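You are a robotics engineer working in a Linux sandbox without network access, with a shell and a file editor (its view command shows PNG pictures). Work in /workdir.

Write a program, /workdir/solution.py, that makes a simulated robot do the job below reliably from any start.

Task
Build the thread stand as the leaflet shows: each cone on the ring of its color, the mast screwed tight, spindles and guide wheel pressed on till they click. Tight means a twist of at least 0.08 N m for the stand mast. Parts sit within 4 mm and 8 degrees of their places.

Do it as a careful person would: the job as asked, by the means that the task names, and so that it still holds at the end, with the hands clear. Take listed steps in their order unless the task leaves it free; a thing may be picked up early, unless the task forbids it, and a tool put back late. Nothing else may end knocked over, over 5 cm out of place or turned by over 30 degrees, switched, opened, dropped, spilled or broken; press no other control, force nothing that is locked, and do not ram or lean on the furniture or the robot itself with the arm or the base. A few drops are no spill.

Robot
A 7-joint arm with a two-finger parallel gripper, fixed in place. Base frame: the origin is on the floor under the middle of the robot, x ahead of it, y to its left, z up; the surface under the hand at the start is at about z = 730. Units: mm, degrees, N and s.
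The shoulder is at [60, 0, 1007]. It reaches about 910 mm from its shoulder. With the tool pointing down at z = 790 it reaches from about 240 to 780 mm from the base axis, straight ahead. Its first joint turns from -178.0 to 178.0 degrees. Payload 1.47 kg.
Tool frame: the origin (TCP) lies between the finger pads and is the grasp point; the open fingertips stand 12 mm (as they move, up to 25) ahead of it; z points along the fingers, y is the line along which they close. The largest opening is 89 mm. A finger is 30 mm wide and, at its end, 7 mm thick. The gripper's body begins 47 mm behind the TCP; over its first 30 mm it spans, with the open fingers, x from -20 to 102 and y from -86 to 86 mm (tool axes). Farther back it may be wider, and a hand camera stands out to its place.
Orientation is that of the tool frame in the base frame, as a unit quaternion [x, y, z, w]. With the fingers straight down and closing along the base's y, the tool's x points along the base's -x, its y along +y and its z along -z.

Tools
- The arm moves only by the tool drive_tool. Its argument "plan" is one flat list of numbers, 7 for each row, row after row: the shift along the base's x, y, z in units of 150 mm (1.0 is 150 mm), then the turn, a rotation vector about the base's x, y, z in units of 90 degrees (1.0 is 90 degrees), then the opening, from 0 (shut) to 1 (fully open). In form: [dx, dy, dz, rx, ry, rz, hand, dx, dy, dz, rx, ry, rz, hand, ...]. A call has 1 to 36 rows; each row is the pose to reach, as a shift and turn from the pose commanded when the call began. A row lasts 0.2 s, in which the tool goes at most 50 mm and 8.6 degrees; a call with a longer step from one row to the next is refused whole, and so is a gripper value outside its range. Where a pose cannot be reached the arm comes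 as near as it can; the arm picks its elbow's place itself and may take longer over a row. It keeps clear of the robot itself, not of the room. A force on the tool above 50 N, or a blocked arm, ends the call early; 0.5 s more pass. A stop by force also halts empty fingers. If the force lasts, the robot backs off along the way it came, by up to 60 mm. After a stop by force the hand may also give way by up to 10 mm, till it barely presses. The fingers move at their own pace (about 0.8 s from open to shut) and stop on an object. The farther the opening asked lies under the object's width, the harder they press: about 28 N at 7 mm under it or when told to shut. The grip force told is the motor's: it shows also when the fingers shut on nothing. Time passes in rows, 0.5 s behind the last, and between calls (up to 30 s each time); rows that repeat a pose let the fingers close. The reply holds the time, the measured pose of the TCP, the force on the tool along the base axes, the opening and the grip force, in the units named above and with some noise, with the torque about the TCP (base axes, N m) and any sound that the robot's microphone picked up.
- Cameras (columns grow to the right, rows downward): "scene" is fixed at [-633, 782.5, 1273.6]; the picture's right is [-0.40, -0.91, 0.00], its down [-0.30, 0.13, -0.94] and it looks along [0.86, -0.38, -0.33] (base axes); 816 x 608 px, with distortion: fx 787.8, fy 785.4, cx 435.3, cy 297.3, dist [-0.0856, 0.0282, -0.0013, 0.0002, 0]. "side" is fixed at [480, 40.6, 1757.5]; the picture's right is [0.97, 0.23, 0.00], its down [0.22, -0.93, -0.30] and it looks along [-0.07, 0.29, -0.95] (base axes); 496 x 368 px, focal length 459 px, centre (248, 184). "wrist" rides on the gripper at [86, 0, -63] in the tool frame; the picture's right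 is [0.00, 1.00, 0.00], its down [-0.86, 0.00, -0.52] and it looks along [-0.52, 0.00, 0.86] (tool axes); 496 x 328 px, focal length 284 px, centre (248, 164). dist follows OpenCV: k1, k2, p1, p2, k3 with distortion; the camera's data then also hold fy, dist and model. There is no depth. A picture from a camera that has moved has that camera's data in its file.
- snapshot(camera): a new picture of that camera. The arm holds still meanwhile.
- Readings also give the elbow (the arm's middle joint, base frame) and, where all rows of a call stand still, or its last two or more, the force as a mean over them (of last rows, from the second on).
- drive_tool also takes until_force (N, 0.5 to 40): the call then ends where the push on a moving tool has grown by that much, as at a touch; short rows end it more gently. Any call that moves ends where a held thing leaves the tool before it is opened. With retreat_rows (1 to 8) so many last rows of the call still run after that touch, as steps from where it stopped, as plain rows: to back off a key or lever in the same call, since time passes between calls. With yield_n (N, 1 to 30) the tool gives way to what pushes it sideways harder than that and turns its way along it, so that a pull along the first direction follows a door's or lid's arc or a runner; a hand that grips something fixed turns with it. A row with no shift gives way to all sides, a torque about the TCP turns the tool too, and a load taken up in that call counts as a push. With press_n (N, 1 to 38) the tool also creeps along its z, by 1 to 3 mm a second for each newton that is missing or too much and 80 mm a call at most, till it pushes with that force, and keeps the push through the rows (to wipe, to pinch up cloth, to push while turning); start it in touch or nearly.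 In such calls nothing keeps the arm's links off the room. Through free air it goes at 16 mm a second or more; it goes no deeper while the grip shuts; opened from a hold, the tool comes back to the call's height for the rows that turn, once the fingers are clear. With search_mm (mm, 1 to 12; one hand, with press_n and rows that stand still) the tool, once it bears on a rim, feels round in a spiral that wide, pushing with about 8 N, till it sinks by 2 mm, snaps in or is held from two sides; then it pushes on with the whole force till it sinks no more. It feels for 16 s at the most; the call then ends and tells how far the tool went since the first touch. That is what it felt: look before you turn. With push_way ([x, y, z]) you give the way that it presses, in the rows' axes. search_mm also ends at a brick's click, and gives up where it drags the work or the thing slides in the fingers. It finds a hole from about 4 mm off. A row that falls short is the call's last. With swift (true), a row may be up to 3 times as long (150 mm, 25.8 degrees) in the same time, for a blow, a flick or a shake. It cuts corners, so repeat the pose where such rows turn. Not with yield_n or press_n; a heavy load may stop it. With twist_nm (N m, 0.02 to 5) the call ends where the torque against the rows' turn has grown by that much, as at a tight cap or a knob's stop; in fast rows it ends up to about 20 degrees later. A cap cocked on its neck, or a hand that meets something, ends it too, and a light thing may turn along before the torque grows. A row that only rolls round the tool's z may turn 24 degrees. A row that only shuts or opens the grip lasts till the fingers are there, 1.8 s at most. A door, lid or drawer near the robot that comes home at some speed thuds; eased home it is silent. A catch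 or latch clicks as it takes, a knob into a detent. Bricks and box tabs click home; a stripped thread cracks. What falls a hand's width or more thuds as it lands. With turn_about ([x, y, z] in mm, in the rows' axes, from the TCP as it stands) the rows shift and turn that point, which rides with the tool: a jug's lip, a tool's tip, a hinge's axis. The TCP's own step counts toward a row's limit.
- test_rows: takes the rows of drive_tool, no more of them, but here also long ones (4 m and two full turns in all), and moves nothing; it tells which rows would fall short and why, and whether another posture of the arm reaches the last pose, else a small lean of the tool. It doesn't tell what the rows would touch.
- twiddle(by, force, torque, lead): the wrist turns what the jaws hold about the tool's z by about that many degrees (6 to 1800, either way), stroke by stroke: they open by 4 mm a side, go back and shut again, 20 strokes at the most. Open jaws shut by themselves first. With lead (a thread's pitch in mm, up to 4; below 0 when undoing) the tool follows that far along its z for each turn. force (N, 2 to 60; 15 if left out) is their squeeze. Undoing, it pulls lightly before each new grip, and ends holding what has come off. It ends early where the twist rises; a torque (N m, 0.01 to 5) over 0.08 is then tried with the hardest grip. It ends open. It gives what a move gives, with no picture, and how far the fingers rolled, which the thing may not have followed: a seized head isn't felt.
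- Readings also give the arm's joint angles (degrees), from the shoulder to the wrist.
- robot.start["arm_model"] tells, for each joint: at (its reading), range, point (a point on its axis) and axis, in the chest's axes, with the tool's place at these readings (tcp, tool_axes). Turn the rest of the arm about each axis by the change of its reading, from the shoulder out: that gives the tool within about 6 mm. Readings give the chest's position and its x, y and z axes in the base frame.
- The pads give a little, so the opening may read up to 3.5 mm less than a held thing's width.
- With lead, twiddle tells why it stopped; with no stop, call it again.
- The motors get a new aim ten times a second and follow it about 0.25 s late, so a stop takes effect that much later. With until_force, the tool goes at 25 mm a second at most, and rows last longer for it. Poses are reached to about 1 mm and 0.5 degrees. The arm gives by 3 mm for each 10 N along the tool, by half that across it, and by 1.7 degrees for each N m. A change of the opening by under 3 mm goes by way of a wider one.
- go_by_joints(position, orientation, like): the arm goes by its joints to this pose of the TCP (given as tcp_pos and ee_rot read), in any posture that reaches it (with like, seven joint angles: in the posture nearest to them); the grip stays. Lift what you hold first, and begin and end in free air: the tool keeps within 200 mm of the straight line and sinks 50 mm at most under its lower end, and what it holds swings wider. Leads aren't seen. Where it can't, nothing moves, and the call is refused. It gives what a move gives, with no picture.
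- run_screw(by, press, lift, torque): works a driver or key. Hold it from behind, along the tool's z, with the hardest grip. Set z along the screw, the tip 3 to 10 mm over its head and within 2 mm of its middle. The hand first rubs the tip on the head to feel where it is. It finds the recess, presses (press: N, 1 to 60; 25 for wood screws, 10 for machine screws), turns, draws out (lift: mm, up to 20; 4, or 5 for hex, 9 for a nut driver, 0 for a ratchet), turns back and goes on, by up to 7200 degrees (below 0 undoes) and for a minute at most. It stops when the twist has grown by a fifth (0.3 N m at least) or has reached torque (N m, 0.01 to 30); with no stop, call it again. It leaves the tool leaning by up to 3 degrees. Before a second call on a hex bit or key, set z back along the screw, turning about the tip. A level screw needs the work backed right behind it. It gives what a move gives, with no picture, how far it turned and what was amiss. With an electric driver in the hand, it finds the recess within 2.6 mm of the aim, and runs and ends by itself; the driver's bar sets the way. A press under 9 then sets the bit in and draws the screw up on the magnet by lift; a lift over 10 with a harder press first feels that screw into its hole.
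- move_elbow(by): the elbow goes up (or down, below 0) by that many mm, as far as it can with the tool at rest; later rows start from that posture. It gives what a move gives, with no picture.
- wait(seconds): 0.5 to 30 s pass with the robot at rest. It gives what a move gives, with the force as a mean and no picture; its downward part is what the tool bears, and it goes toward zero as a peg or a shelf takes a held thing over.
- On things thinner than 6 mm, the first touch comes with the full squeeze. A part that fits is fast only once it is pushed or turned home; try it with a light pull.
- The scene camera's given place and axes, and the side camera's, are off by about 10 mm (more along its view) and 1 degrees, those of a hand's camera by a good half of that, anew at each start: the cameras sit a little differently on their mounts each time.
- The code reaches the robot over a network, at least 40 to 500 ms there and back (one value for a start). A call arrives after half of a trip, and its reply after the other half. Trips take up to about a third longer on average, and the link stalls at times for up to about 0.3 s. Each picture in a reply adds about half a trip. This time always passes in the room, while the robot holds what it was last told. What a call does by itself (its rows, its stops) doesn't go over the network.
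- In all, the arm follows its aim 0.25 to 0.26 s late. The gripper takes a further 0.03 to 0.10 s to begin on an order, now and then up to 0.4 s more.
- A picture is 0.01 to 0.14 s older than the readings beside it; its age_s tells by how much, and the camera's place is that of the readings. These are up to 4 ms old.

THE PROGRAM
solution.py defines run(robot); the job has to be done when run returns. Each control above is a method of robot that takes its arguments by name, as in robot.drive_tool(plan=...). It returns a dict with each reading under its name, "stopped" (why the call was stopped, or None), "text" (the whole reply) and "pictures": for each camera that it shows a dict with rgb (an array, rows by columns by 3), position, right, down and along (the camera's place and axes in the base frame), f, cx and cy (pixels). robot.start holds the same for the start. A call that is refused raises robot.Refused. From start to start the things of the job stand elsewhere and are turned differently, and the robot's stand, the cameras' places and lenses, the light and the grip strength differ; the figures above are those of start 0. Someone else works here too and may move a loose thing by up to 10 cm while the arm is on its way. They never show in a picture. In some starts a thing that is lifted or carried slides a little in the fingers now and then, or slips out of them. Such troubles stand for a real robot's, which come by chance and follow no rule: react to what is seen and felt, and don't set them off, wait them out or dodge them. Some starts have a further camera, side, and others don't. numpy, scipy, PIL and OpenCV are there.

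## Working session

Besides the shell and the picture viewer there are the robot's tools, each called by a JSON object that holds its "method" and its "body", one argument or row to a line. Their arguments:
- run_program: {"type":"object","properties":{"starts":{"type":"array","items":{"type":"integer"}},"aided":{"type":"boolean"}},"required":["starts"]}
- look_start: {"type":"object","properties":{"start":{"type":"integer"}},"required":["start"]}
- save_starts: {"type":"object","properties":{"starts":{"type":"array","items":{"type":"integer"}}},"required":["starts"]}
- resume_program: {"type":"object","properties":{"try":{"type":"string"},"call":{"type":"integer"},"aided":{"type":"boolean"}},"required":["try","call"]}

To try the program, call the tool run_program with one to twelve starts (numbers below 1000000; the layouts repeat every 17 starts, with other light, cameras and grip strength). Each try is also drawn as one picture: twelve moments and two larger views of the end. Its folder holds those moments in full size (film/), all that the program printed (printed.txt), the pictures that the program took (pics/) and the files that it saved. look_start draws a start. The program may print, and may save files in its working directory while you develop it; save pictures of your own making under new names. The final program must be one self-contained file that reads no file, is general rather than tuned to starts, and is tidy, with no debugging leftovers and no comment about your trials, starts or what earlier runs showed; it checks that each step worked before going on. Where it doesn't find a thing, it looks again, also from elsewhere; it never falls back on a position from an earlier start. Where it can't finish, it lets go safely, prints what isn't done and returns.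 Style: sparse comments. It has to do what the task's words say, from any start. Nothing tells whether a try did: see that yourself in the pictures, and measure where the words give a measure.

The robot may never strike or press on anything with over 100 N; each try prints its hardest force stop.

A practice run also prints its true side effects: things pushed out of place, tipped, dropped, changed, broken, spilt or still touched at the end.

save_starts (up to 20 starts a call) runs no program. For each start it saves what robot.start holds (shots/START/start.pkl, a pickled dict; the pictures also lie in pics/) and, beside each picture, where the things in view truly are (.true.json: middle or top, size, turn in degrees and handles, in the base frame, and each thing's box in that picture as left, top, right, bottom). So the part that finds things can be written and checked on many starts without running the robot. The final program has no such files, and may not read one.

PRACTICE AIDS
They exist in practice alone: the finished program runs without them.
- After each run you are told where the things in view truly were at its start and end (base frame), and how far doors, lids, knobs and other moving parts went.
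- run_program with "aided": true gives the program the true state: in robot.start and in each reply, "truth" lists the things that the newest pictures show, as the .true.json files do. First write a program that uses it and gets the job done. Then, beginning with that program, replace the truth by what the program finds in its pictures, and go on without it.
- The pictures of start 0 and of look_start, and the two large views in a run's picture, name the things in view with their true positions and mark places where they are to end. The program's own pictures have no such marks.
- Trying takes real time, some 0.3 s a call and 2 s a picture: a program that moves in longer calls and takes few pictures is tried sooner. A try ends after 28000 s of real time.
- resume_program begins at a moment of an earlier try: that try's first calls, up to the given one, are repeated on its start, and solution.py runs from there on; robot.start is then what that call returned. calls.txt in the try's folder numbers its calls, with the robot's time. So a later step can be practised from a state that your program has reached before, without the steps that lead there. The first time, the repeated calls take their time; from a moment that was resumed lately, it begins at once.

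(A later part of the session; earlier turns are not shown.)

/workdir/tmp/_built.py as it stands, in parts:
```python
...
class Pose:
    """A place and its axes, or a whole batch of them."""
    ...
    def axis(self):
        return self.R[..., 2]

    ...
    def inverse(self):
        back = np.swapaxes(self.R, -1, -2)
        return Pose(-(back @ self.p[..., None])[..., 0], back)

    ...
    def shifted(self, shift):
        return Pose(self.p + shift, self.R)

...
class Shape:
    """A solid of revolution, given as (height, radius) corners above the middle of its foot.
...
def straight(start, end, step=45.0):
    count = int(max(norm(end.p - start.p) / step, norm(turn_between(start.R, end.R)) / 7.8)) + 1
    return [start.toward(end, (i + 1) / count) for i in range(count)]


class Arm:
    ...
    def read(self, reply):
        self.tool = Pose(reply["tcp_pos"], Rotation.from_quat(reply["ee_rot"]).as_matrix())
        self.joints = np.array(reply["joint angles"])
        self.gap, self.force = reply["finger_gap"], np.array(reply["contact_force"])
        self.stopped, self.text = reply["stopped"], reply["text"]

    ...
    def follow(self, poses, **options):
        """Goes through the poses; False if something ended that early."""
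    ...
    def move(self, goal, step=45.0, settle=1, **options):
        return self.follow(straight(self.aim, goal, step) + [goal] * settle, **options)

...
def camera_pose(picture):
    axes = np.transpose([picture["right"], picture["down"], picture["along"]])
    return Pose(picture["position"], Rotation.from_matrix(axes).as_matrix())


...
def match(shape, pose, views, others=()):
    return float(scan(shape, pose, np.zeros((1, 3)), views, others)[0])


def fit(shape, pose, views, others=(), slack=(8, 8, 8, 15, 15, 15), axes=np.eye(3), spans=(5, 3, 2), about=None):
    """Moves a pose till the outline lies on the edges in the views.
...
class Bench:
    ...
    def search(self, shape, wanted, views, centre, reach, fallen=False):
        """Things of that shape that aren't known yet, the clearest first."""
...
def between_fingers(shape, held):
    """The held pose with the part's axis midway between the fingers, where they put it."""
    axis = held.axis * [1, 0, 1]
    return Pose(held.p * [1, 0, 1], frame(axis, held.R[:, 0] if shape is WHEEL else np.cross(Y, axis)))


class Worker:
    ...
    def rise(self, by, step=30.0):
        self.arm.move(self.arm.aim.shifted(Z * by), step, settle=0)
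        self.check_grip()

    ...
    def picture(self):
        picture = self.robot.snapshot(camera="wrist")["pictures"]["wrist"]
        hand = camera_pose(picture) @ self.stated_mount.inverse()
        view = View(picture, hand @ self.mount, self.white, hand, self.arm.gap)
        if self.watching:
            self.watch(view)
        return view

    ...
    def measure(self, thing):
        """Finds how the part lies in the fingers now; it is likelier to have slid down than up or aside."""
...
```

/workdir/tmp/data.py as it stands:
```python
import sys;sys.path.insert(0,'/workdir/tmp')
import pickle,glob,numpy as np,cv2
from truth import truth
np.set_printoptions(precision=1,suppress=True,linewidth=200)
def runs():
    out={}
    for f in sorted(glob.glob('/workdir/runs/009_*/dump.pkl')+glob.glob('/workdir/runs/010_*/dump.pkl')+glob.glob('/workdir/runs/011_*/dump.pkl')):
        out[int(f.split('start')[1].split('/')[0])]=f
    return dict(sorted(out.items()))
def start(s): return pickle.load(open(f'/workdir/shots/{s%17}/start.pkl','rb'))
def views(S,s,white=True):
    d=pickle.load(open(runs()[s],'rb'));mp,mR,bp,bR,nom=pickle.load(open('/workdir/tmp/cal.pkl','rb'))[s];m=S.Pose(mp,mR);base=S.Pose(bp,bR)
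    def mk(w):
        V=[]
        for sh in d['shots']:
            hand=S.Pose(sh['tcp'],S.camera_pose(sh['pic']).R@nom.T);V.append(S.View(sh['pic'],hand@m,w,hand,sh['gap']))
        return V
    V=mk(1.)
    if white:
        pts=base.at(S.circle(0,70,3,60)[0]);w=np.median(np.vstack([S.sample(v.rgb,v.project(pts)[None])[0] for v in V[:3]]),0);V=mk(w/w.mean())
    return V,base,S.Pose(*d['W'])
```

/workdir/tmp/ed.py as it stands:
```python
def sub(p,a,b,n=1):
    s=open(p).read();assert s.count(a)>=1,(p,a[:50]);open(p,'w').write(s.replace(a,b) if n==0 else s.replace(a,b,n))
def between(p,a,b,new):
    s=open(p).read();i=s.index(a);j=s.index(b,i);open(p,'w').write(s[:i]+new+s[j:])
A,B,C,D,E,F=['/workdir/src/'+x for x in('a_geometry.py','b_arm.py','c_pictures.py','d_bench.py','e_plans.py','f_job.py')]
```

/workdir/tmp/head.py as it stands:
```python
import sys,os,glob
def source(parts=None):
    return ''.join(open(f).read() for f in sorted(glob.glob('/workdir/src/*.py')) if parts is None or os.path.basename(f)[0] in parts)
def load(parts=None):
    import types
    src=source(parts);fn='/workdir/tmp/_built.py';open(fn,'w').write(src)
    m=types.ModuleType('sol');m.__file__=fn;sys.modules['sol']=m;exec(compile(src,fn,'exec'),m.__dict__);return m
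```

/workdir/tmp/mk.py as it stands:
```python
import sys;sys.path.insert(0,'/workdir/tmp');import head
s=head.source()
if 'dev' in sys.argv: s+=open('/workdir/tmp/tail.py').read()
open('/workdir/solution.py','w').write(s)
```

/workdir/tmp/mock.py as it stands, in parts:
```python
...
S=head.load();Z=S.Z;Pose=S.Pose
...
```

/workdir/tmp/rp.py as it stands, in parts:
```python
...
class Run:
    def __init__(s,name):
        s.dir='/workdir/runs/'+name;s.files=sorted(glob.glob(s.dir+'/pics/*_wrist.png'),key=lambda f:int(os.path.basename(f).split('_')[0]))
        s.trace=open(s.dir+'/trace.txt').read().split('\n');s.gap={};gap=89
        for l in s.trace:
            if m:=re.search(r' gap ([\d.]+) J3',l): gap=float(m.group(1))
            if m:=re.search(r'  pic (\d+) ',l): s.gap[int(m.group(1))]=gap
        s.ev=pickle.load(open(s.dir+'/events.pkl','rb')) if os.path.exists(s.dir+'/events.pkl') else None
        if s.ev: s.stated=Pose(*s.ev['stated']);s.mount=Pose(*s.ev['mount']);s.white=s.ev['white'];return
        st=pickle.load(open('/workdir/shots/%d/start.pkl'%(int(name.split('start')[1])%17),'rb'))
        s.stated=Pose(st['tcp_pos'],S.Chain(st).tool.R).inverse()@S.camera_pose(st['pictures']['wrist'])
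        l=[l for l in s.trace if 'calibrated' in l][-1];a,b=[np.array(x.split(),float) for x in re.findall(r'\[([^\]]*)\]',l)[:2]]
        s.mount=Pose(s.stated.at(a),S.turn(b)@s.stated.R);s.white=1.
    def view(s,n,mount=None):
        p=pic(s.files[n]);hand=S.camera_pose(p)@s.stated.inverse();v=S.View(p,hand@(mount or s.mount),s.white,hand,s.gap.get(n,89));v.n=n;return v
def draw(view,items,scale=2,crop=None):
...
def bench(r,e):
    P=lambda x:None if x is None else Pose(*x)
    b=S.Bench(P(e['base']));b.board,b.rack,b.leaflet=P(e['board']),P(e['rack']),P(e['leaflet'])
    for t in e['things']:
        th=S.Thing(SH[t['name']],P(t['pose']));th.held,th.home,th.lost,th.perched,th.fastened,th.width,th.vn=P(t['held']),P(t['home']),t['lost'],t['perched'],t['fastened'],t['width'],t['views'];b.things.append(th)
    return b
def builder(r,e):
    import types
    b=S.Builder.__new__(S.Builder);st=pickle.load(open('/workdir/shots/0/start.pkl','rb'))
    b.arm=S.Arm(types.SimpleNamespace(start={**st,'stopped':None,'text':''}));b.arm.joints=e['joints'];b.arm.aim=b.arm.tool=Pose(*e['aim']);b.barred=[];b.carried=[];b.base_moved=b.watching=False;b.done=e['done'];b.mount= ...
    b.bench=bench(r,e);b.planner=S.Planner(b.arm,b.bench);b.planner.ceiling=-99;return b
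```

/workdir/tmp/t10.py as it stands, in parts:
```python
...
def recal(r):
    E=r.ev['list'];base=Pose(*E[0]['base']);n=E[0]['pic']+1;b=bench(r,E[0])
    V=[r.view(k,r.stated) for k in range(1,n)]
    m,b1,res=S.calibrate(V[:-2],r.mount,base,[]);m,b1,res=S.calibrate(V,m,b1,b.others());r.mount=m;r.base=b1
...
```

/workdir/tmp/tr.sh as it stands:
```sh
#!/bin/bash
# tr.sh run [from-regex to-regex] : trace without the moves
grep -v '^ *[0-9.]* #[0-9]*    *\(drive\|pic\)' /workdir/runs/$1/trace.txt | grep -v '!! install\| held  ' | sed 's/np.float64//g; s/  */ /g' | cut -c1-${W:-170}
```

```bash
cd /workdir/tmp && python3 - <<'E'
from ed import *
sub(F,'''        hand = camera_pose(picture) @ self.stated_mount.inverse()
''','''        hand = Pose(self.arm.tool.p, camera_pose(picture).R @ self.stated_mount.R.T)
''')
sub(F,'self.arm.move(self.arm.aim.shifted(Z * by), step, settle=0)','self.arm.move(self.arm.aim.shifted(Z * by), step)')
s=open('rp.py').read()
s=s.replace("s.gap={};gap=89","s.gap={};gap=89;s.tcp={};last=None")
s=s.replace("            if m:=re.search(r'  pic (\\d+) ',l): s.gap[int(m.group(1))]=gap","            if m:=re.search(r'\\[([-\\d.]+), ([-\\d.]+), ([-\\d.]+)\\] F',l): last=np.array(m.groups(),float)\n            if m:=re.search(r'  pic (\\d+) ',l): s.gap[int(m.group(1))]=gap;s.tcp[int(m.group(1))]=last")
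s=s.replace("hand=S.camera_pose(p)@s.stated.inverse();v=","hand=Pose(s.tcp[n],S.camera_pose(p).R@s.stated.R.T);v=")
open('rp.py','w').write(s)
E
cat t10.py; grep -n "settle" ../src/*.py; grep -n "stated\|position" mock.py | head
```

```text
from rp import *
np.set_printoptions(precision=2)
def recal(r):
    E=r.ev['list'];base=Pose(*E[0]['base']);n=E[0]['pic']+1;b=bench(r,E[0])
    V=[r.view(k,r.stated) for k in range(1,n)]
    m,b1,res=S.calibrate(V[:-2],r.mount,base,[]);m,b1,res=S.calibrate(V,m,b1,b.others());r.mount=m;r.base=b1
if __name__=='__main__':
  for name in sys.argv[1:]:
    r=Run(name);recal(r);E=r.ev['list'];seen=set()
    for k,e in enumerate(E):
        if e['kind']=='measure' and e['done']<3 and e['done'] not in seen:
            seen.add(e['done']);v=r.view(e['pic']+1);t=e['things'][e['index']];h=Pose(*t['held']);pose=v.hand@h
            pts,nor,fo,w=v.edges(None,S.SPINDLE.outline(pose,v.camera.p),4)
            loc=pose.local(pts);yy=v.hand.local(pts)[:,1];d=((fo-v.project(pts))*nor).sum(1)*np.sign(nor[:,0])
            out=[]
            for lo in(18,45,70,95):
                m=(loc[:,2]>lo)&(loc[:,2]<lo+25);L,R=m&(yy<0),m&(yy>0)
                if L.any() and R.any(): out.append('z%d grow %.2f shift %.2f'%(lo,(np.median(d[R])-np.median(d[L]))/2,(np.median(d[R])+np.median(d[L]))/2))
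            m=(loc[:,2]>125);dd=((fo-v.project(pts))*nor).sum(1)*np.sign(nor[:,1])
            print(name,e['done'],h.p,' | '.join(out),'top',dd[m&(abs(nor[:,1])>.7)],'foot',dd[(loc[:,2]<1)&(abs(nor[:,1])>.7)],'collar',dd[(abs(loc[:,2]-13.5)<.1)&(abs(nor[:,1])>.7)])
../src/b_arm.py:142:    def move(self, goal, step=45.0, settle=1, **options):
../src/b_arm.py:143:        return self.follow(straight(self.aim, goal, step) + [goal] * settle, **options)
29:        s.stated=s.tool.inverse()@S.camera_pose(s.start['pictures']['wrist']);s.mount=s.stated@Pose(s.rng.normal(0,2.5,3),S.turn(s.rng.normal(0,.4,3)))
141:    def go_by_joints(s,position,orientation,like):
142:        s.cmd=Pose(position,S.Rotation.from_quat(orientation).as_matrix());s.step(s.cmd);s.q=np.array(like);s.clock+=4;return s.reply()
144:        s.pics+=1;pic=dict(s.start['pictures']['wrist']);cam=s.tool@s.mount;st=s.tool@s.stated;K=2
179:        pic.update(rgb=(im+s.rng.normal(0,1.5,im.shape)).clip(0,255).astype(np.uint8),position=st.p.round(1).tolist(),right=st.R[:,0].tolist(),down=st.R[:,1].tolist(),along=st.R[:,2].tolist())
```

```bash
cd /workdir/tmp && python3 - <<'E'
from ed import *
sub(B,'''    def move(self, goal, step=45.0, settle=1, **options):
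        return self.follow(straight(self.aim, goal, step) + [goal] * settle, **options)''','''    def move(self, goal, step=45.0, **options):
        return self.follow(straight(self.aim, goal, step) + [goal], **options)''')
E
cat > t23.py <<'E'
from t10 import *
def H(p): return '[%.1f %.1f %.1f|%.1f]'%(*p.p,np.degrees(np.arctan2(p.axis[0],-p.axis[2])))
models={'old':S.SPINDLE,
 'top':S.Shape("spindle", None, [(0, 3), (1, 3.6), (13, 3.6), (13, 7), (15, 7), (16, 4.7), (130, 4.7), (133, 2.9)],[(0, 3), (13.5, 6.9), (133, 2.9)], leans=(91,), grips=(112, 80), black=(20, 125), sure=0.45),
 'both':S.Shape("spindle", None, [(0, 3), (1, 3.6), (13, 3.6), (13, 7), (15, 7), (16, 4.7), (130, 4.7), (133, 2.9)],[(0, 3), (13.5, 6.9),(130,4.7), (133, 2.9)], leans=(91,), grips=(112, 80), black=(20, 125), sure=0.45)}
ims=[]
for name in sys.argv[1:]:
    r=Run(name);recal(r);E=r.ev['list'];print(name,r.mount.p,r.base.p)
    for k,e in enumerate(E):
        if e['kind']=='measure' and e['done']<3:
            v=r.view(e['pic']+1);out=[]
            if E[k-1]['kind']=='pick':
                ins=E[k-2] if E[k-2]['kind']=='inspect' else [x for x in E[:k] if x['kind']=='inspect'][-1]
                vi=r.view(ins['pic']+1);p0=Pose(*E[k-1]['things'][e['index']]['pose'])
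                p1=S.fit(S.SPINDLE,p0,[vi],slack=(8,8,.01,.01,.01,15),spans=(4,3,2))
                prior=Pose(*e['things'][e['index']]['held'])
                l=[l for l in r.trace[:[i for i,l in enumerate(r.trace) if '  pic %d '%(e['pic']+1) in l][0]] if 'set_opening<pick' in l][-1]
                tcp=np.array(re.search(r'\[([-\d.]+), ([-\d.]+), ([-\d.]+)\] F',l).groups(),float)
                R=Pose(*E[k-1]['things'][e['index']]['pose']).R@prior.R.T
                Rt=r.view(ins['pic']+1).hand.R
                raw=Pose(tcp,Rt).inverse()@p1
                prior=S.between_fingers(S.SPINDLE,raw);out.append('raw'+H(raw))
            for n,sh in models.items():
                b=builder(r,e);t=b.bench.things[e['index']];t.shape=sh;t.held=prior;b.picture=lambda:v;b.measure(t)
                out.append(n+H(t.held)+'%.2f'%S.match(sh,v.hand@t.held,[v]))
            print('  ',e['done'],*out)
E
export OMP_NUM_THREADS=1 OPENBLAS_NUM_THREADS=1; python3 t23.py 013_start20 013_start22 013_start25 013_start30 012_start13 012_start1
```

```text
013_start20 [ 92.65   3.71 -66.69] [477.43 406.74 761.  ]
   0 raw[0.1 -0.4 123.7|0.2] old[0.3 0.0 123.6|0.1]0.61 top[0.3 0.1 123.7|0.1]0.65 both[0.3 0.1 123.7|0.1]0.60
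   1 raw[-2.4 -0.5 124.0|0.3] old[-1.6 0.0 124.0|-0.1]0.58 top[-1.4 0.1 123.7|-0.3]0.56 both[-1.4 0.1 123.7|-0.3]0.51
   1 old[-2.8 0.1 124.0|0.5]0.55 top[-2.6 0.1 123.7|0.3]0.52 both[-2.6 0.1 123.7|0.3]0.48
   1 old[-3.5 0.1 124.0|0.9]0.53 top[-3.3 0.1 123.8|0.7]0.49 both[-3.3 0.1 123.8|0.7]0.45
   2 raw[-0.1 -0.7 123.2|-0.0] old[-0.4 -0.1 123.0|0.1]0.65 top[-0.5 -0.1 123.2|0.1]0.67 both[-0.5 -0.1 123.2|0.1]0.62
   2 old[-0.9 -0.1 123.1|0.4]0.62 top[-1.1 -0.0 123.3|0.5]0.64 both[-1.1 -0.0 123.3|0.5]0.58
   2 old[-1.4 -0.1 123.1|0.7]0.62 top[-1.5 0.0 123.2|0.7]0.63 both[-1.5 0.0 123.2|0.7]0.58
013_start22 [ 81.58  -0.63 -58.64] [524.81  50.08 761.  ]
   0 raw[0.3 1.8 123.3|0.1] old[1.4 0.4 123.3|-0.5]0.62 top[1.2 0.4 123.5|-0.3]0.59 both[1.2 0.4 123.5|-0.3]0.54
   0 old[-0.7 0.1 123.3|0.7]0.59 top[-0.9 0.1 123.5|0.8]0.55 both[-0.9 0.1 123.5|0.8]0.51
   0 old[-2.8 0.2 123.3|1.8]0.60 top[-3.0 0.3 123.7|2.0]0.61 both[-3.0 0.3 123.7|2.0]0.56
   0 old[-3.9 0.3 123.2|2.4]0.57 top[-4.3 0.5 123.6|2.7]0.58 both[-4.1 0.5 123.6|2.6]0.54
   1 raw[1.1 1.7 122.5|0.1] old[0.3 0.3 122.4|0.5]0.58 top[0.3 0.3 122.3|0.5]0.62 both[0.3 0.3 122.3|0.5]0.56
   2 raw[1.2 2.2 123.6|-0.2] old[0.9 0.2 123.7|-0.0]0.56 top[0.9 0.3 123.7|-0.0]0.61 both[0.9 0.3 123.7|-0.0]0.56
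   2 old[0.8 -0.1 123.6|0.0]0.62 top[0.8 -0.1 123.7|0.0]0.64 both[0.8 -0.1 123.7|0.0]0.59
013_start25 [ 87.04  -1.9  -66.42] [406.84 406.79 761.  ]
   0 raw[-1.1 1.4 123.2|0.2] old[-0.5 0.1 123.3|-0.1]0.59 top[-0.6 0.2 123.4|-0.0]0.64 both[-0.6 0.2 123.4|-0.0]0.58
   1 raw[-2.3 -0.1 123.6|0.4] old[-0.7 0.2 123.6|-0.4]0.58 top[-0.9 0.3 123.9|-0.3]0.53 both[-0.9 0.3 123.9|-0.3]0.48
   2 raw[-0.6 1.8 123.2|0.1] old[-0.0 0.3 123.2|-0.3]0.62 top[0.0 0.3 123.3|-0.3]0.60 both[0.0 0.3 123.3|-0.3]0.54
013_start30 [ 83.41  -0.35 -66.  ] [442.22 370.98 761.  ]
   0 raw[-0.2 0.1 123.2|0.0] old[0.2 0.0 123.2|-0.2]0.61 top[0.2 -0.0 123.3|-0.2]0.64 both[0.2 -0.0 123.3|-0.2]0.58
   1 raw[-2.2 -0.7 123.0|0.5] old[-0.8 0.0 123.0|-0.2]0.59 top[-0.9 -0.0 123.2|-0.1]0.55 both[-0.9 -0.0 123.2|-0.1]0.51
   2 raw[0.2 1.1 122.9|0.2] old[0.2 0.2 122.9|0.1]0.60 top[0.2 0.2 122.9|0.2]0.58 both[0.2 0.2 122.9|0.2]0.53
012_start13 [ 81.07  -2.31 -59.68] [442.42 371.04 761.  ]
   0 raw[-1.0 -0.5 123.1|0.2] old[-0.8 0.1 123.2|0.1]0.60 top[-0.8 0.0 123.3|0.1]0.64 both[-0.7 0.0 123.3|0.1]0.60
   0 old[-2.0 -0.0 123.2|0.8]0.57 top[-2.1 -0.1 123.2|0.8]0.61 both[-2.1 -0.1 123.2|0.8]0.56
   0 old[-2.7 0.1 123.2|1.1]0.60 top[-2.7 -0.0 123.2|1.2]0.64 both[-2.7 -0.0 123.2|1.2]0.59
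   0 old[-3.8 -0.0 123.1|1.7]0.61 top[-3.9 -0.1 123.2|1.8]0.63 both[-3.8 -0.1 123.2|1.8]0.58
   0 old[-4.5 0.1 123.0|2.1]0.52 top[-4.9 -0.0 123.2|2.3]0.59 both[-4.9 -0.0 123.2|2.3]0.55
   0 old[-4.5 -0.1 120.1|2.1]0.62 top[-5.9 -0.2 123.1|2.9]0.59 both[-5.9 -0.2 123.1|2.9]0.55
   1 raw[0.1 -1.7 123.9|0.1] old[0.5 -0.0 124.0|-0.1]0.59 top[0.4 -0.0 124.1|-0.1]0.63 both[0.4 -0.0 124.1|-0.1]0.58
   1 old[-1.0 -0.1 124.0|0.7]0.60 top[-1.1 -0.1 124.1|0.8]0.62 both[-1.1 -0.1 124.1|0.8]0.57
   2 raw[-1.2 -1.5 123.9|0.1] old[-1.5 -0.1 123.9|0.3]0.62 top[-1.5 -0.1 123.9|0.3]0.65 both[-1.5 -0.1 123.9|0.3]0.59
   2 old[-3.8 0.3 123.7|1.5]0.54 top[-3.4 0.3 123.2|1.1]0.55 both[-3.4 0.3 123.2|1.1]0.50
012_start1 [ 81.7   -3.97 -61.9 ] [525.33 -50.07 761.  ]
   0 raw[-1.1 1.5 124.0|0.1] old[-0.6 0.0 123.9|-0.2]0.63 top[-0.6 -0.1 124.1|-0.1]0.66 both[-0.6 -0.1 124.1|-0.1]0.60
   1 raw[0.1 1.4 123.3|0.1] old[0.2 0.1 123.1|-0.1]0.61 top[0.2 0.0 123.3|0.0]0.66 both[0.2 0.1 123.3|0.0]0.59
   1 old[-0.4 -0.4 123.1|0.3]0.64 top[-0.4 -0.5 123.3|0.3]0.65 both[-0.4 -0.4 123.2|0.3]0.59
   2 raw[-1.1 0.6 123.5|0.2] old[-0.1 -0.1 123.4|-0.4]0.64 top[-0.2 -0.3 123.5|-0.3]0.66 both[-0.2 -0.3 123.5|-0.3]0.61
```

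```bash
cd /workdir && python3 tmp/mk.py dev && python3 -c "import ast;ast.parse(open('solution.py').read())"
```

```text
(no output)
```

{"method": "run_program", "body": {
  "starts": [34,35,36,38,40,41]
}}

```text
start 34: the program ran to its end; ended at 933 s after 460 calls; force stops 0; side effects: none; picture: runs/017_start34/film.png
truly, at the start (base frame, mm): felt pad middle [314.0, 284.0, 735.0], turned 116.0 degrees; cone holder middle [279.0, 369.0, 761.0], turned -6.0 degrees; gold thread cone middle [166.0, 427.0, 772.0], turned -89.0 degrees; cone retainer middle [426.0, 179.0, 737.0], turned -23.0 degrees; felt pad middle [332.0, 517.0, 746.0], turned -45.0 degrees; cone holder middle [209.0, 528.0, 761.0], turned 125.0 degrees; green thread cone middle [369.0, 638.0, 783.0], turned -98.0 degrees; cone retainer middle [809.0, 239.0, 748.0], turned -158.0 degrees; felt pad middle [391.0, 457.0, 746.0], turned -45.0 degrees; cone holder middle [342.0, 384.0, 761.0], turned 52.0 degrees; blue thread cone middle [465.0, 559.0, 783.0], turned 155.0 degrees; cone retainer middle [578.0, 155.0, 748.0], turned -43.0 degrees; cone spindle middle [607.0, 253.0, 810.0], turned -45.0 degrees; cone spindle middle [573.0, 219.0, 810.0], turned -45.0 degrees; cone spindle middle [539.0, 185.0, 810.0], turned -45.0 degrees; stand mast middle [668.0, 315.0, 836.0], turned -45.0 degrees
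truly, at the end (base frame, mm): felt pad middle [554.0, 412.0, 766.0], turned 175.0 degrees; cone holder middle [528.0, 315.0, 791.0], turned -65.0 degrees; gold thread cone middle [459.0, 386.0, 813.0], turned -134.0 degrees; cone retainer middle [554.0, 412.0, 863.0], turned 22.0 degrees; felt pad middle [457.0, 386.0, 766.0], turned -74.0 degrees; cone holder middle [553.0, 413.0, 791.0], turned 114.0 degrees; green thread cone middle [530.0, 317.0, 813.0], turned -95.0 degrees; cone retainer middle [457.0, 386.0, 863.0], turned -146.0 degrees; felt pad middle [527.0, 315.0, 766.0], turned -38.0 degrees; cone holder middle [457.0, 386.0, 791.0], turned 7.0 degrees; blue thread cone middle [552.0, 413.0, 813.0], turned 143.0 degrees; cone retainer middle [528.0, 315.0, 863.0], turned 4.0 degrees; cone spindle middle [457.0, 386.0, 815.0], turned -14.0 degrees; cone spindle middle [528.0, 315.0, 815.0], turned -34.0 degrees; cone spindle middle [554.0, 412.0, 815.0], turned 0.0 degrees; stand mast middle [513.0, 371.0, 861.0], turned 1.0 degrees
Trying again: the fingers didn't close on the retainer as they should.
Trying again: the guide wheel slipped out of the fingers.

start 35: the program ran to its end; ended at 788 s after 412 calls; force stops 0; side effects: none; picture: runs/017_start35/film.png
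truly, at the start (base frame, mm): felt pad middle [434.0, 266.0, 746.0], turned -3.0 degrees; cone holder middle [318.0, -11.0, 750.0], turned -85.0 degrees; gold thread cone middle [584.0, 172.0, 783.0], turned -52.0 degrees; cone retainer middle [463.0, -299.0, 748.0], turned -155.0 degrees; felt pad middle [338.0, 207.0, 742.0], turned -69.0 degrees; cone holder middle [470.0, 192.0, 761.0], turned 135.0 degrees; green thread cone middle [642.0, 270.0, 783.0], turned 146.0 degrees; cone retainer middle [318.0, -71.0, 737.0], turned 180.0 degrees; felt pad middle [500.0, 97.0, 746.0], turned -90.0 degrees; cone holder middle [389.0, -9.0, 761.0], turned -155.0 degrees; blue thread cone middle [384.0, 114.0, 783.0], turned 57.0 degrees; cone retainer middle [547.0, -197.0, 748.0], turned -180.0 degrees; cone spindle middle [508.0, -200.0, 810.0], turned -90.0 degrees; cone spindle middle [460.0, -200.0, 810.0], turned -90.0 degrees; cone spindle middle [412.0, -200.0, 810.0], turned -90.0 degrees; stand mast middle [595.0, -200.0, 836.0], turned -90.0 degrees
truly, at the end (base frame, mm): felt pad middle [496.0, -100.0, 766.0], turned -36.0 degrees; cone holder middle [497.0, 0.0, 791.0], turned -83.0 degrees; gold thread cone middle [498.0, 0.0, 813.0], turned -109.0 degrees; cone retainer middle [496.0, -100.0, 863.0], turned -111.0 degrees; felt pad middle [496.0, 1.0, 766.0], turned -158.0 degrees; cone holder middle [583.0, -50.0, 791.0], turned 93.0 degrees; green thread cone middle [497.0, -100.0, 813.0], turned 67.0 degrees; cone retainer middle [584.0, -50.0, 863.0], turned 179.0 degrees; felt pad middle [584.0, -50.0, 766.0], turned -132.0 degrees; cone holder middle [496.0, -100.0, 791.0], turned -144.0 degrees; blue thread cone middle [583.0, -50.0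, 813.0], turned 55.0 degrees; cone retainer middle [496.0, 0.0, 863.0], turned -120.0 degrees; cone spindle middle [496.0, 0.0, 815.0], turned -103.0 degrees; cone spindle middle [496.0, -100.0, 815.0], turned -105.0 degrees; cone spindle middle [583.0, -50.0, 815.0], turned -99.0 degrees; stand mast middle [525.0, -50.0, 861.0], turned -93.0 degrees
Trying again: the fingers didn't close on the felt pad as they should.

start 36: the program ran to its end; ended at 846 s after 408 calls; force stops 0; side effects: none; picture: runs/017_start36/film.png
truly, at the start (base frame, mm): felt pad middle [386.0, 771.0, 742.0], turned 110.0 degrees; cone holder middle [390.0, 548.0, 761.0], turned -154.0 degrees; gold thread cone middle [458.0, 589.0, 783.0], turned -45.0 degrees; cone retainer middle [544.0, 175.0, 748.0], turned -87.0 degrees; felt pad middle [212.0, 577.0, 746.0], turned -76.0 degrees; cone holder middle [357.0, 387.0, 761.0], turned -103.0 degrees; green thread cone middle [306.0, 541.0, 783.0], turned 128.0 degrees; cone retainer middle [494.0, 209.0, 744.0], turned 27.0 degrees; felt pad middle [248.0, 443.0, 742.0], turned 158.0 degrees; cone holder middle [440.0, 237.0, 750.0], turned 95.0 degrees; blue thread cone middle [397.0, 650.0, 783.0], turned -45.0 degrees; cone retainer middle [619.0, 195.0, 748.0], turned 90.0 degrees; cone spindle middle [607.0, 324.0, 810.0], turned -45.0 degrees; cone spindle middle [573.0, 290.0, 810.0], turned -45.0 degrees; cone spindle middle [539.0, 256.0, 810.0], turned -45.0 degrees; stand mast middle [668.0, 385.0, 836.0], turned -45.0 degrees
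truly, at the end (base frame, mm): felt pad middle [528.0, 386.0, 766.0], turned -162.0 degrees; cone holder middle [527.0, 386.0, 791.0], turned -172.0 degrees; gold thread cone middle [457.0, 458.0, 813.0], turned -6.0 degrees; cone retainer middle [528.0, 386.0, 863.0], turned -87.0 degrees; felt pad middle [554.0, 483.0, 766.0], turned -92.0 degrees; cone holder middle [554.0, 483.0, 791.0], turned -82.0 degrees; green thread cone middle [528.0, 387.0, 813.0], turned 105.0 degrees; cone retainer middle [457.0, 457.0, 863.0], turned 78.0 degrees; felt pad middle [456.0, 457.0, 766.0], turned 83.0 degrees; cone holder middle [456.0, 457.0, 791.0], turned 99.0 degrees; blue thread cone middle [553.0, 482.0, 813.0], turned -67.0 degrees; cone retainer middle [554.0, 483.0, 863.0], turned 135.0 degrees; cone spindle middle [554.0, 483.0, 815.0], turned -16.0 degrees; cone spindle middle [457.0, 457.0, 815.0], turned -59.0 degrees; cone spindle middle [528.0, 386.0, 815.0], turned -68.0 degrees; stand mast middle [513.0, 442.0, 861.0], turned -38.0 degrees
Trying again: the fingers didn't close on the retainer as they should.

start 38: the program ran to its end; ended at 878 s after 402 calls; force stops 0; side effects: none; picture: runs/017_start38/film.png
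truly, at the start (base frame, mm): felt pad middle [488.0, 228.0, 746.0], turned 171.0 degrees; cone holder middle [697.0, 307.0, 743.0], turned -121.0 degrees; gold thread cone middle [358.0, -16.0, 783.0], turned 133.0 degrees; cone retainer middle [381.0, -259.0, 748.0], turned -161.0 degrees; felt pad middle [318.0, 216.0, 735.0], turned -92.0 degrees; cone holder middle [406.0, 322.0, 761.0], turned 150.0 degrees; green thread cone middle [523.0, 384.0, 783.0], turned -89.0 degrees; cone retainer middle [363.0, -214.0, 748.0], turned -91.0 degrees; felt pad middle [327.0, 352.0, 735.0], turned 70.0 degrees; cone holder middle [479.0, 303.0, 761.0], turned -68.0 degrees; blue thread cone middle [638.0, 374.0, 783.0], turned -138.0 degrees; cone retainer middle [535.0, -331.0, 737.0], turned -74.0 degrees; cone spindle middle [508.0, -100.0, 810.0], turned -90.0 degrees; cone spindle middle [460.0, -100.0, 810.0], turned -90.0 degrees; cone spindle middle [412.0, -100.0, 810.0], turned -90.0 degrees; stand mast middle [595.0, -100.0, 836.0], turned -90.0 degrees
truly, at the end (base frame, mm): felt pad middle [497.0, 101.0, 766.0], turned 127.0 degrees; cone holder middle [497.0, 101.0, 791.0], turned -53.0 degrees; gold thread cone middle [497.0, 101.0, 813.0], turned 157.0 degrees; cone retainer middle [497.0, 100.0, 863.0], turned -131.0 degrees; felt pad middle [583.0, 50.0, 766.0], turned -122.0 degrees; cone holder middle [496.0, 0.0, 791.0], turned 74.0 degrees; green thread cone middle [497.0, 1.0, 813.0], turned -94.0 degrees; cone retainer middle [497.0, 0.0, 863.0], turned -95.0 degrees; felt pad middle [497.0, -1.0, 766.0], turned 10.0 degrees; cone holder middle [583.0, 50.0, 791.0], turned -157.0 degrees; blue thread cone middle [584.0, 51.0, 813.0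], turned 143.0 degrees; cone retainer middle [583.0, 50.0, 863.0], turned -37.0 degrees; cone spindle middle [583.0, 50.0, 815.0], turned -56.0 degrees; cone spindle middle [496.0, 100.0, 815.0], turned -94.0 degrees; cone spindle middle [496.0, 0.0, 815.0], turned -33.0 degrees; stand mast middle [525.0, 50.0, 861.0], turned -75.0 degrees

start 40: the program ran to its end; ended at 443 s after 198 calls; force stops 0; side effects: none; picture: runs/017_start40/film.png
truly, at the start (base frame, mm): felt pad middle [281.0, 640.0, 746.0], turned -154.0 degrees; cone holder middle [224.0, 806.0, 750.0], turned -38.0 degrees; gold thread cone middle [186.0, 344.0, 777.0], turned -142.0 degrees; cone retainer middle [378.0, 233.0, 748.0], turned -125.0 degrees; felt pad middle [118.0, 619.0, 746.0], turned -35.0 degrees; cone holder middle [217.0, 586.0, 761.0], turned -111.0 degrees; green thread cone middle [209.0, 728.0, 783.0], turned 115.0 degrees; cone retainer middle [412.0, 171.0, 748.0], turned 133.0 degrees; felt pad middle [120.0, 465.0, 746.0], turned -45.0 degrees; cone holder middle [132.0, 753.0, 761.0], turned 103.0 degrees; blue thread cone middle [-25.0, 488.0, 753.0], turned -45.0 degrees; cone retainer middle [333.0, 190.0, 737.0], turned 161.0 degrees; cone spindle middle [430.0, 359.0, 810.0], turned -45.0 degrees; cone spindle middle [396.0, 325.0, 810.0], turned -45.0 degrees; cone spindle middle [362.0, 291.0, 810.0], turned -45.0 degrees; stand mast middle [492.0, 421.0, 836.0], turned -45.0 degrees
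truly, at the end (base frame, mm): felt pad middle [281.0, 640.0, 746.0], turned -154.0 degrees; cone holder middle [224.0, 806.0, 750.0], turned -38.0 degrees; gold thread cone middle [186.0, 344.0, 777.0], turned -142.0 degrees; cone retainer middle [378.0, 233.0, 748.0], turned -125.0 degrees; felt pad middle [118.0, 619.0, 746.0], turned -35.0 degrees; cone holder middle [217.0, 586.0, 761.0], turned -111.0 degrees; green thread cone middle [209.0, 728.0, 783.0], turned 115.0 degrees; cone retainer middle [412.0, 171.0, 748.0], turned 133.0 degrees; felt pad middle [120.0, 465.0, 746.0], turned -45.0 degrees; cone holder middle [132.0, 753.0, 761.0], turned 103.0 degrees; blue thread cone middle [-25.0, 488.0, 753.0], turned -45.0 degrees; cone retainer middle [333.0, 190.0, 737.0], turned 161.0 degrees; cone spindle middle [377.0, 518.0, 815.0], turned -2.0 degrees; cone spindle middle [351.0, 421.0, 815.0], turned -36.0 degrees; cone spindle middle [345.0, 403.0, 766.0], turned 20.0 degrees; stand mast middle [492.0, 421.0, 836.0], turned -45.0 degrees
Trying again: the spindle slipped out of the fingers.
Not finished: the spindle wasn't found. Still to be fitted: spindle, felt pad, felt pad, felt pad, cone holder, cone holder, cone holder, blue cone, green cone, gold cone, retainer, retainer, retainer, mast, guide wheel.

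start 41: the program ran to its end; ended at 869 s after 419 calls; force stops 0; side effects: none; picture: runs/017_start41/film.png
truly, at the start (base frame, mm): felt pad middle [179.0, 636.0, 746.0], turned 143.0 degrees; cone holder middle [264.0, 517.0, 761.0], turned 137.0 degrees; gold thread cone middle [140.0, 385.0, 772.0], turned -95.0 degrees; cone retainer middle [542.0, 118.0, 748.0], turned -7.0 degrees; felt pad middle [62.0, 482.0, 741.0], turned 76.0 degrees; cone holder middle [217.0, 412.0, 761.0], turned -50.0 degrees; green thread cone middle [190.0, 283.0, 753.0], turned -38.0 degrees; cone retainer middle [459.0, 70.0, 737.0], turned -133.0 degrees; felt pad middle [301.0, 621.0, 746.0], turned 114.0 degrees; cone holder middle [295.0, 218.0, 750.0], turned -25.0 degrees; blue thread cone middle [229.0, 704.0, 783.0], turned 34.0 degrees; cone retainer middle [673.0, 171.0, 748.0], turned -58.0 degrees; cone spindle middle [501.0, 288.0, 810.0], turned -45.0 degrees; cone spindle middle [467.0, 254.0, 810.0], turned -45.0 degrees; cone spindle middle [433.0, 221.0, 810.0], turned -45.0 degrees; stand mast middle [562.0, 350.0, 836.0], turned -45.0 degrees
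truly, at the end (base frame, mm): felt pad middle [422.0, 351.0, 766.0], turned 127.0 degrees; cone holder middle [448.0, 448.0, 791.0], turned 125.0 degrees; gold thread cone middle [351.0, 422.0, 813.0], turned -131.0 degrees; cone retainer middle [448.0, 448.0, 863.0], turned 53.0 degrees; felt pad middle [350.0, 421.0, 766.0], turned 2.0 degrees; cone holder middle [351.0, 422.0, 791.0], turned -85.0 degrees; green thread cone middle [422.0, 351.0, 813.0], turned 173.0 degrees; cone retainer middle [422.0, 350.0, 863.0], turned -88.0 degrees; felt pad middle [448.0, 448.0, 766.0], turned 83.0 degrees; cone holder middle [422.0, 351.0, 791.0], turned -8.0 degrees; blue thread cone middle [448.0, 449.0, 813.0], turned 29.0 degrees; cone retainer middle [350.0, 422.0, 863.0], turned -91.0 degrees; cone spindle middle [351.0, 422.0, 815.0], turned -59.0 degrees; cone spindle middle [422.0, 351.0, 815.0], turned -57.0 degrees; cone spindle middle [448.0, 448.0, 815.0], turned -59.0 degrees; stand mast middle [407.0, 407.0, 861.0], turned -6.0 degrees
```

```bash
cd /workdir; W=200 tmp/tr.sh 017_start40 | tail -40; grep -n -B12 -A6 'Slip' runs/017_start40/trace.txt | cut -c1-220 | head -60
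```

```text
 107.2 #48 thing felt pad [118.0 619.8 741.0] tilt 0.0@-37 mid [118. 619.8 746. ] score 0.76
 107.2 #48 thing mast [491.6 421.0 741.0] tilt 0.0@-149 mid [491.6 421. 836.3] score 0.61
 107.2 #48 thing spindle [430.1 359.5 744.0] tilt 0.0@-142 mid [430.1 359.5 810.5] score 0.72
 107.2 #48 thing spindle [396.2 325.5 744.0] tilt 0.0@-131 mid [396.2 325.5 810.5] score 0.69
 107.2 #48 thing spindle [362.2 291.7 744.0] tilt 0.0@-158 mid [362.2 291.7 810.5] score 0.65
 107.2 #48 thing guide wheel [616.7 300.0 741.0] tilt 0.0@74 mid [616.7 300. 753. ] score 0.53
 107.2 #48 thing retainer [377.6 233.8 741.0] tilt 0.0@93 mid [377.6 233.8 748. ] score 0.78
 107.2 #48 thing retainer [411.6 171.4 741.0] tilt 0.0@84 mid [411.6 171.4 748. ] score 0.71
 107.2 #48 thing retainer [333.1 190.6 730.0] tilt 0.0@21 mid [333.1 190.6 737. ] score 0.62
 107.2 #48 ==== install 0 spindle
 112.5 #51 inspected spindle [430.2 359.1 744.0] tilt 0.0@-148 mid [430.2 359.1 810.5]
 124.3 #56 picked spindle cost 0.8 width 9.4 gap 10.0 tool tilt 0 [-0.2 -0.0 123.1] lean 0.1
 128.2 #59 measured [-0.1 0.0 123.0] lean -0.0
 138.9 #65 confirm True lift 1.0 lost False
 138.9 #65 installed True
 138.9 #65 ==== install 1 spindle
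 143.4 #68 inspected spindle [362.2 290.9 744.0] tilt 0.0@-157 mid [362.2 290.9 810.5]
 154.5 #73 picked spindle cost 0.8 width 9.4 gap 10.0 tool tilt 0 [0.6 -0.0 122.7] lean -0.1
 170.2 #84 confirm False lift -1.4 lost True
 170.2 #84 installed False
 170.2 #84 ==== install 1 spindle
 170.2 #84 LOST spindle [350.1 420.8 746.6] tilt 0.3@12
 181.9 #90 identify ['spindle'] {} False [('retainer', '[333.1 190.6 730.0] tilt 0.0@21', 0.62)]
 181.9 #90 identify ['spindle'] {'fallen': True} True [('spindle', '[364.0 340.7 764.1] tilt 86.7@101', (0.56))]
 196.6 #93 inspected spindle [396.2 325.5 744.0] tilt 0.0@-128 mid [396.2 325.5 810.5]
 209.3 #99 picked spindle cost 0.7 width 9.4 gap 9.8 tool tilt 0 [-0.4 0.0 123.0] lean -0.0
 212.6 #102 measured [-0.7 0.3 123.0] lean 0.1
 223.5 #108 confirm True lift -0.5 lost False
 223.5 #108 installed True
 223.5 #108 ==== install 2 spindle
 223.5 #108 LOST spindle [364.0 340.7 764.1] tilt 86.7@101
 236.6 #114 identify ['spindle'] {} False [('retainer', '[333.1 190.6 730.0] tilt 0.0@21', 0.62)]
 236.6 #114 identify ['spindle'] {'fallen': True} False [('retainer', '[333.1 190.6 730.0] tilt 0.0@21', 0.62)]
 280.5 #141 identify ['spindle'] {'fallen': True} False [('retainer', '[333.1 190.6 730.0] tilt 0.0@21', 0.62)]
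 343.6 #168 identify ['spindle'] {'fallen': True} False [('retainer', '[333.1 190.6 730.0] tilt 0.0@21', 0.62)]
 387.8 #176 go_by 0 unwind<travel<look<survey [59.4, 576.7, 1026.6] F [0.2, -0.4, -0.8] gap 0.0 J3 1 J7 86 
 411.2 #197 identify ['spindle'] {'fallen': True} False [('retainer', '[333.1 190.6 730.0] tilt 0.0@21', 0.62)]
 411.2 #197 !! catch_up Unfinished the spindle wasn't found
 411.2 #197 !! catch_up Unfinished the spindle wasn't found
 443.2 #198 cpu 287.84844975299995
```

View /workdir/runs/017_start40/film.png

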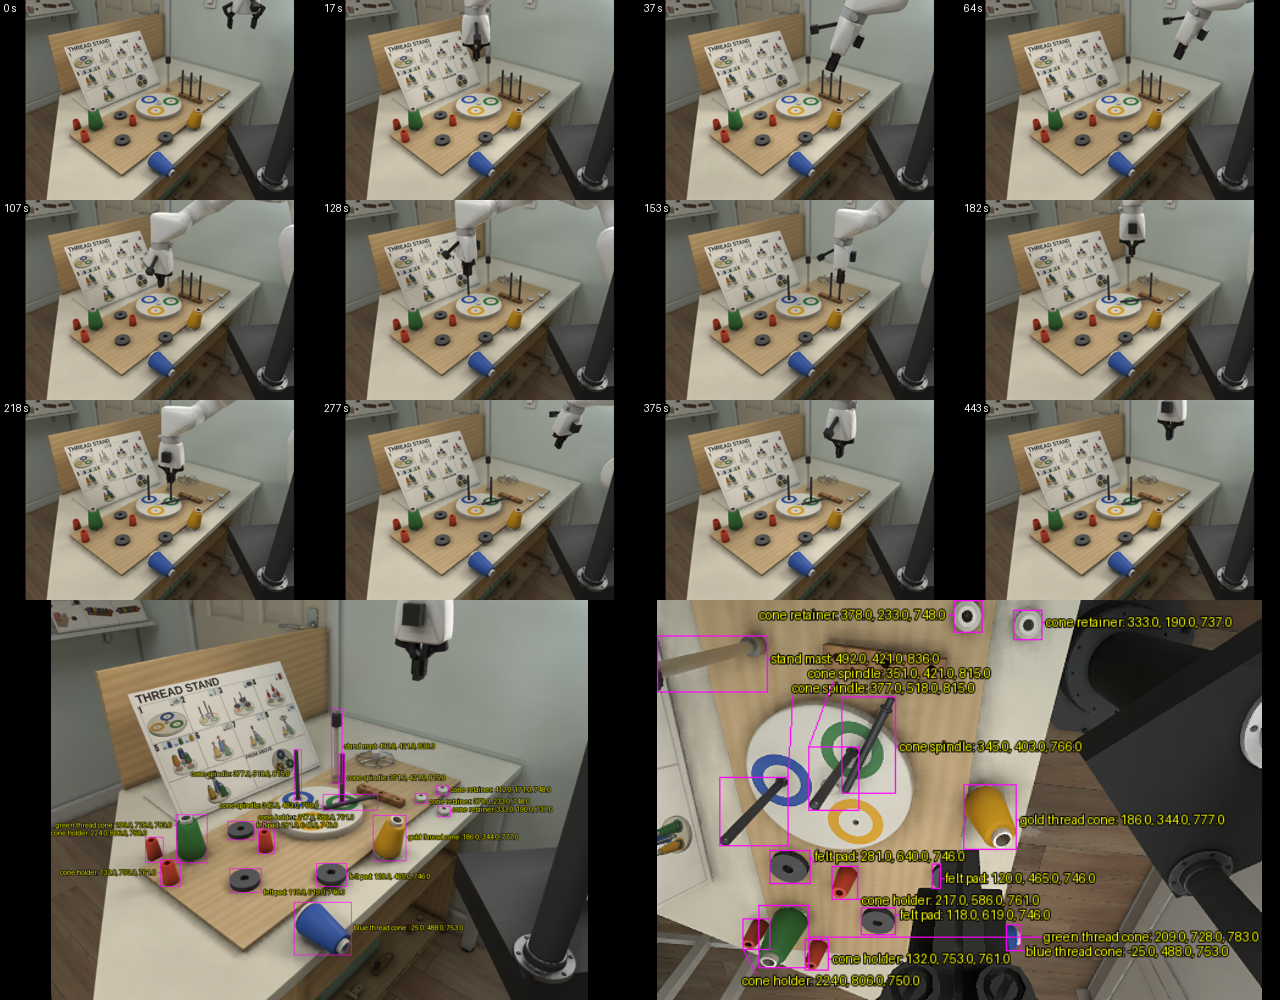

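```bash
cd /workdir && awk '/#73 picked/,/#114 identify/' runs/017_start40/trace.txt | cut -c1-200; ls runs/017_start40/pics | sed -n 20,36p
```

```text
 154.5 #73 picked spindle cost 0.8 width 9.4 gap 10.0 tool tilt 0 [0.6 -0.0 122.7] lean -0.1
 158.2 #75    drive 15  follow<travel<deliver<install [352.4, 414.0, 986.3] F [-0.6, 0.5, 0.1] gap 0.1 J3 34 J7 -58 stopped in row 12: the held thing left the tool; the commanded pose is now the measu
 159.9 #76    drive 2  set_opening<check_grip<travel<deliver [352.9, 413.7, 986.4] F [-0.6, 0.0, -0.3] gap 27.9 J3 34 J7 -58  
 161.6 #77    drive 4  follow<move<rise<install [353.0, 413.6, 1055.5] F [0.2, 0.1, -0.5] gap 27.9 J3 34 J7 -59  
 161.6 #78   pic 20 picture<confirm<install<persist
 164.7 #80    drive 6  follow<travel<look<confirm [357.7, 410.8, 956.1] F [-0.2, -0.3, 0.7] gap 0.0 J3 33 J7 -57  
 164.7 #81   pic 21 picture<look<confirm<install
 170.2 #83    drive 18  follow<travel<look<confirm [337.8, 420.7, 956.6] F [-1.0, 0.4, -0.1] gap 0.0 J3 26 J7 64  
 170.2 #84   pic 22 picture<look<confirm<install
 170.2 #84 confirm False lift -1.4 lost True
 170.2 #84 installed False
 170.2 #84 ==== install 1 spindle
 170.2 #84 LOST spindle [350.1 420.8 746.6] tilt 0.3@12
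 176.2 #86    drive 20  follow<travel<look<catch_up [342.8, 444.1, 986.9] F [0.4, -0.3, -0.1] gap 0.0 J3 34 J7 -52  
 176.2 #87   pic 23 picture<look<catch_up<fetch
 181.9 #89    drive 19  follow<travel<look<catch_up [375.1, 416.2, 986.0] F [0.9, -0.3, -0.1] gap 0.0 J3 23 J7 60  
 181.9 #90   pic 24 picture<look<catch_up<fetch
 181.9 #90 identify ['spindle'] {} False [('retainer', '[333.1 190.6 730.0] tilt 0.0@21', 0.62)]
 181.9 #90 identify ['spindle'] {'fallen': True} True [('spindle', '[364.0 340.7 764.1] tilt 86.7@101', np.float64(0.56))]
 196.6 #92    drive 7  follow<travel<fetch<install [395.6, 326.0, 942.9] F [-0.2, -0.7, 0.3] gap 27.0 J3 18 J7 71  
 196.6 #93   pic 25 picture<inspect<fetch<install
 196.6 #93 inspected spindle [396.2 325.5 744.0] tilt 0.0@-128 mid [396.2 325.5 810.5]
 201.6 #95    drive 5  follow<travel<pick<fetch [395.0, 325.2, 914.4] F [0.6, -0.2, -0.3] gap 27.0 J3 18 J7 83  
 204.7 #96    drive 6 {'until_force': 5} follow<lower<pick<fetch [396.7, 324.6, 866.9] F [-0.5, -0.9, 0.0] gap 27.0 J3 17 J7 85  
 205.7 #97    drive 1  follow<align<pick<fetch [396.8, 325.6, 867.0] F [-0.8, 0.2, 1.8] gap 27.0 J3 17 J7 85  
 207.5 #98    drive 2  set_opening<pick<fetch<install [396.9, 325.6, 867.0] F [-0.2, 0.6, 0.1] gap 9.8 J3 17 J7 85  
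 209.3 #99    drive 5  follow<move<rise<pick [397.1, 325.5, 897.6] F [-0.1, 0.5, -0.5] gap 9.8 J3 18 J7 84  
 209.3 #99 picked spindle cost 0.7 width 9.4 gap 9.8 tool tilt 0 [-0.4 0.0 123.0] lean -0.0
 212.6 #101    drive 10  follow<travel<deliver<install [350.2, 421.5, 906.2] F [-0.4, -0.3, 0.2] gap 9.8 J3 23 J7 90  
 212.6 #101 held     [-0.4 0.0 123.0] lean -0.0
 212.6 #102   pic 26 picture<measure<deliver<install
 212.6 #102 measured [-0.7 0.3 123.0] lean 0.1
 215.1 #103    drive 5 {'until_force': 4} follow<move<enter<deliver [351.1, 421.6, 895.3] F [0.8, 0.3, 0.7] gap 9.8 J3 23 J7 90 stopped in row 4: the force on the tool changed by as much as was asked;
 218.0 #104    drive 10 {'press_n': 8} press<push<enter<deliver [351.9, 422.3, 879.4] F [-0.4, -0.9, 7.5] gap 9.8 J3 23 J7 90  
 219.9 #105    drive 5 {'press_n': 12} press<push<enter<deliver [351.7, 421.4, 871.0] F [-3.5, -5.7, 12.9] gap 9.8 J3 22 J7 91  ['heard: snap']
 221.9 #106    drive 2  set_opening<release<deliver<install [351.6, 422.0, 871.0] F [0.7, -0.5, -0.2] gap 23.6 J3 22 J7 91  
 223.5 #107    drive 3  follow<move<rise<release [351.4, 422.0, 914.4] F [-0.1, 0.7, -1.0] gap 23.6 J3 23 J7 89  
 223.5 #108   pic 27 picture<confirm<install<persist
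 223.5 #108 confirm True lift -0.5 lost False
 223.5 #108 installed True
 223.5 #108 ==== install 2 spindle
 223.5 #108 LOST spindle [364.0 340.7 764.1] tilt 86.7@101
 230.5 #110    drive 24  follow<travel<look<catch_up [342.6, 428.5, 985.3] F [0.8, 0.4, 0.1] gap 0.0 J3 33 J7 -54  
 230.5 #111   pic 28 picture<look<catch_up<fetch
 236.6 #113    drive 20  follow<travel<look<catch_up [375.1, 401.3, 985.8] F [-0.4, 0.1, 0.3] gap 0.0 J3 23 J7 60  
 236.6 #114   pic 29 picture<look<catch_up<fetch
 236.6 #114 identify ['spindle'] {} False [('retainer', '[333.1 190.6 730.0] tilt 0.0@21', 0.62)]
031_wrist.png
034_wrist.json
034_wrist.png
038_wrist.json
038_wrist.png
041_wrist.json
041_wrist.png
045_wrist.json
045_wrist.png
048_wrist.json
048_wrist.png
052_wrist.json
052_wrist.png
056_wrist.json
056_wrist.png
061_wrist.json
061_wrist.png
```

```bash
cd /workdir/tmp && cat > t24.py <<'E'
from rp import *
r=Run('017_start40')
ims=[cv2.resize(cv2.imread(r.files[n]),None,fx=1.3,fy=1.3) for n in (23,24,26,27,28,29)]
cv2.imwrite('o.jpg',np.vstack([np.hstack(ims[i:i+2]) for i in (0,2,4)]))
E
python3 t24.py
```

```text
(no output)
```

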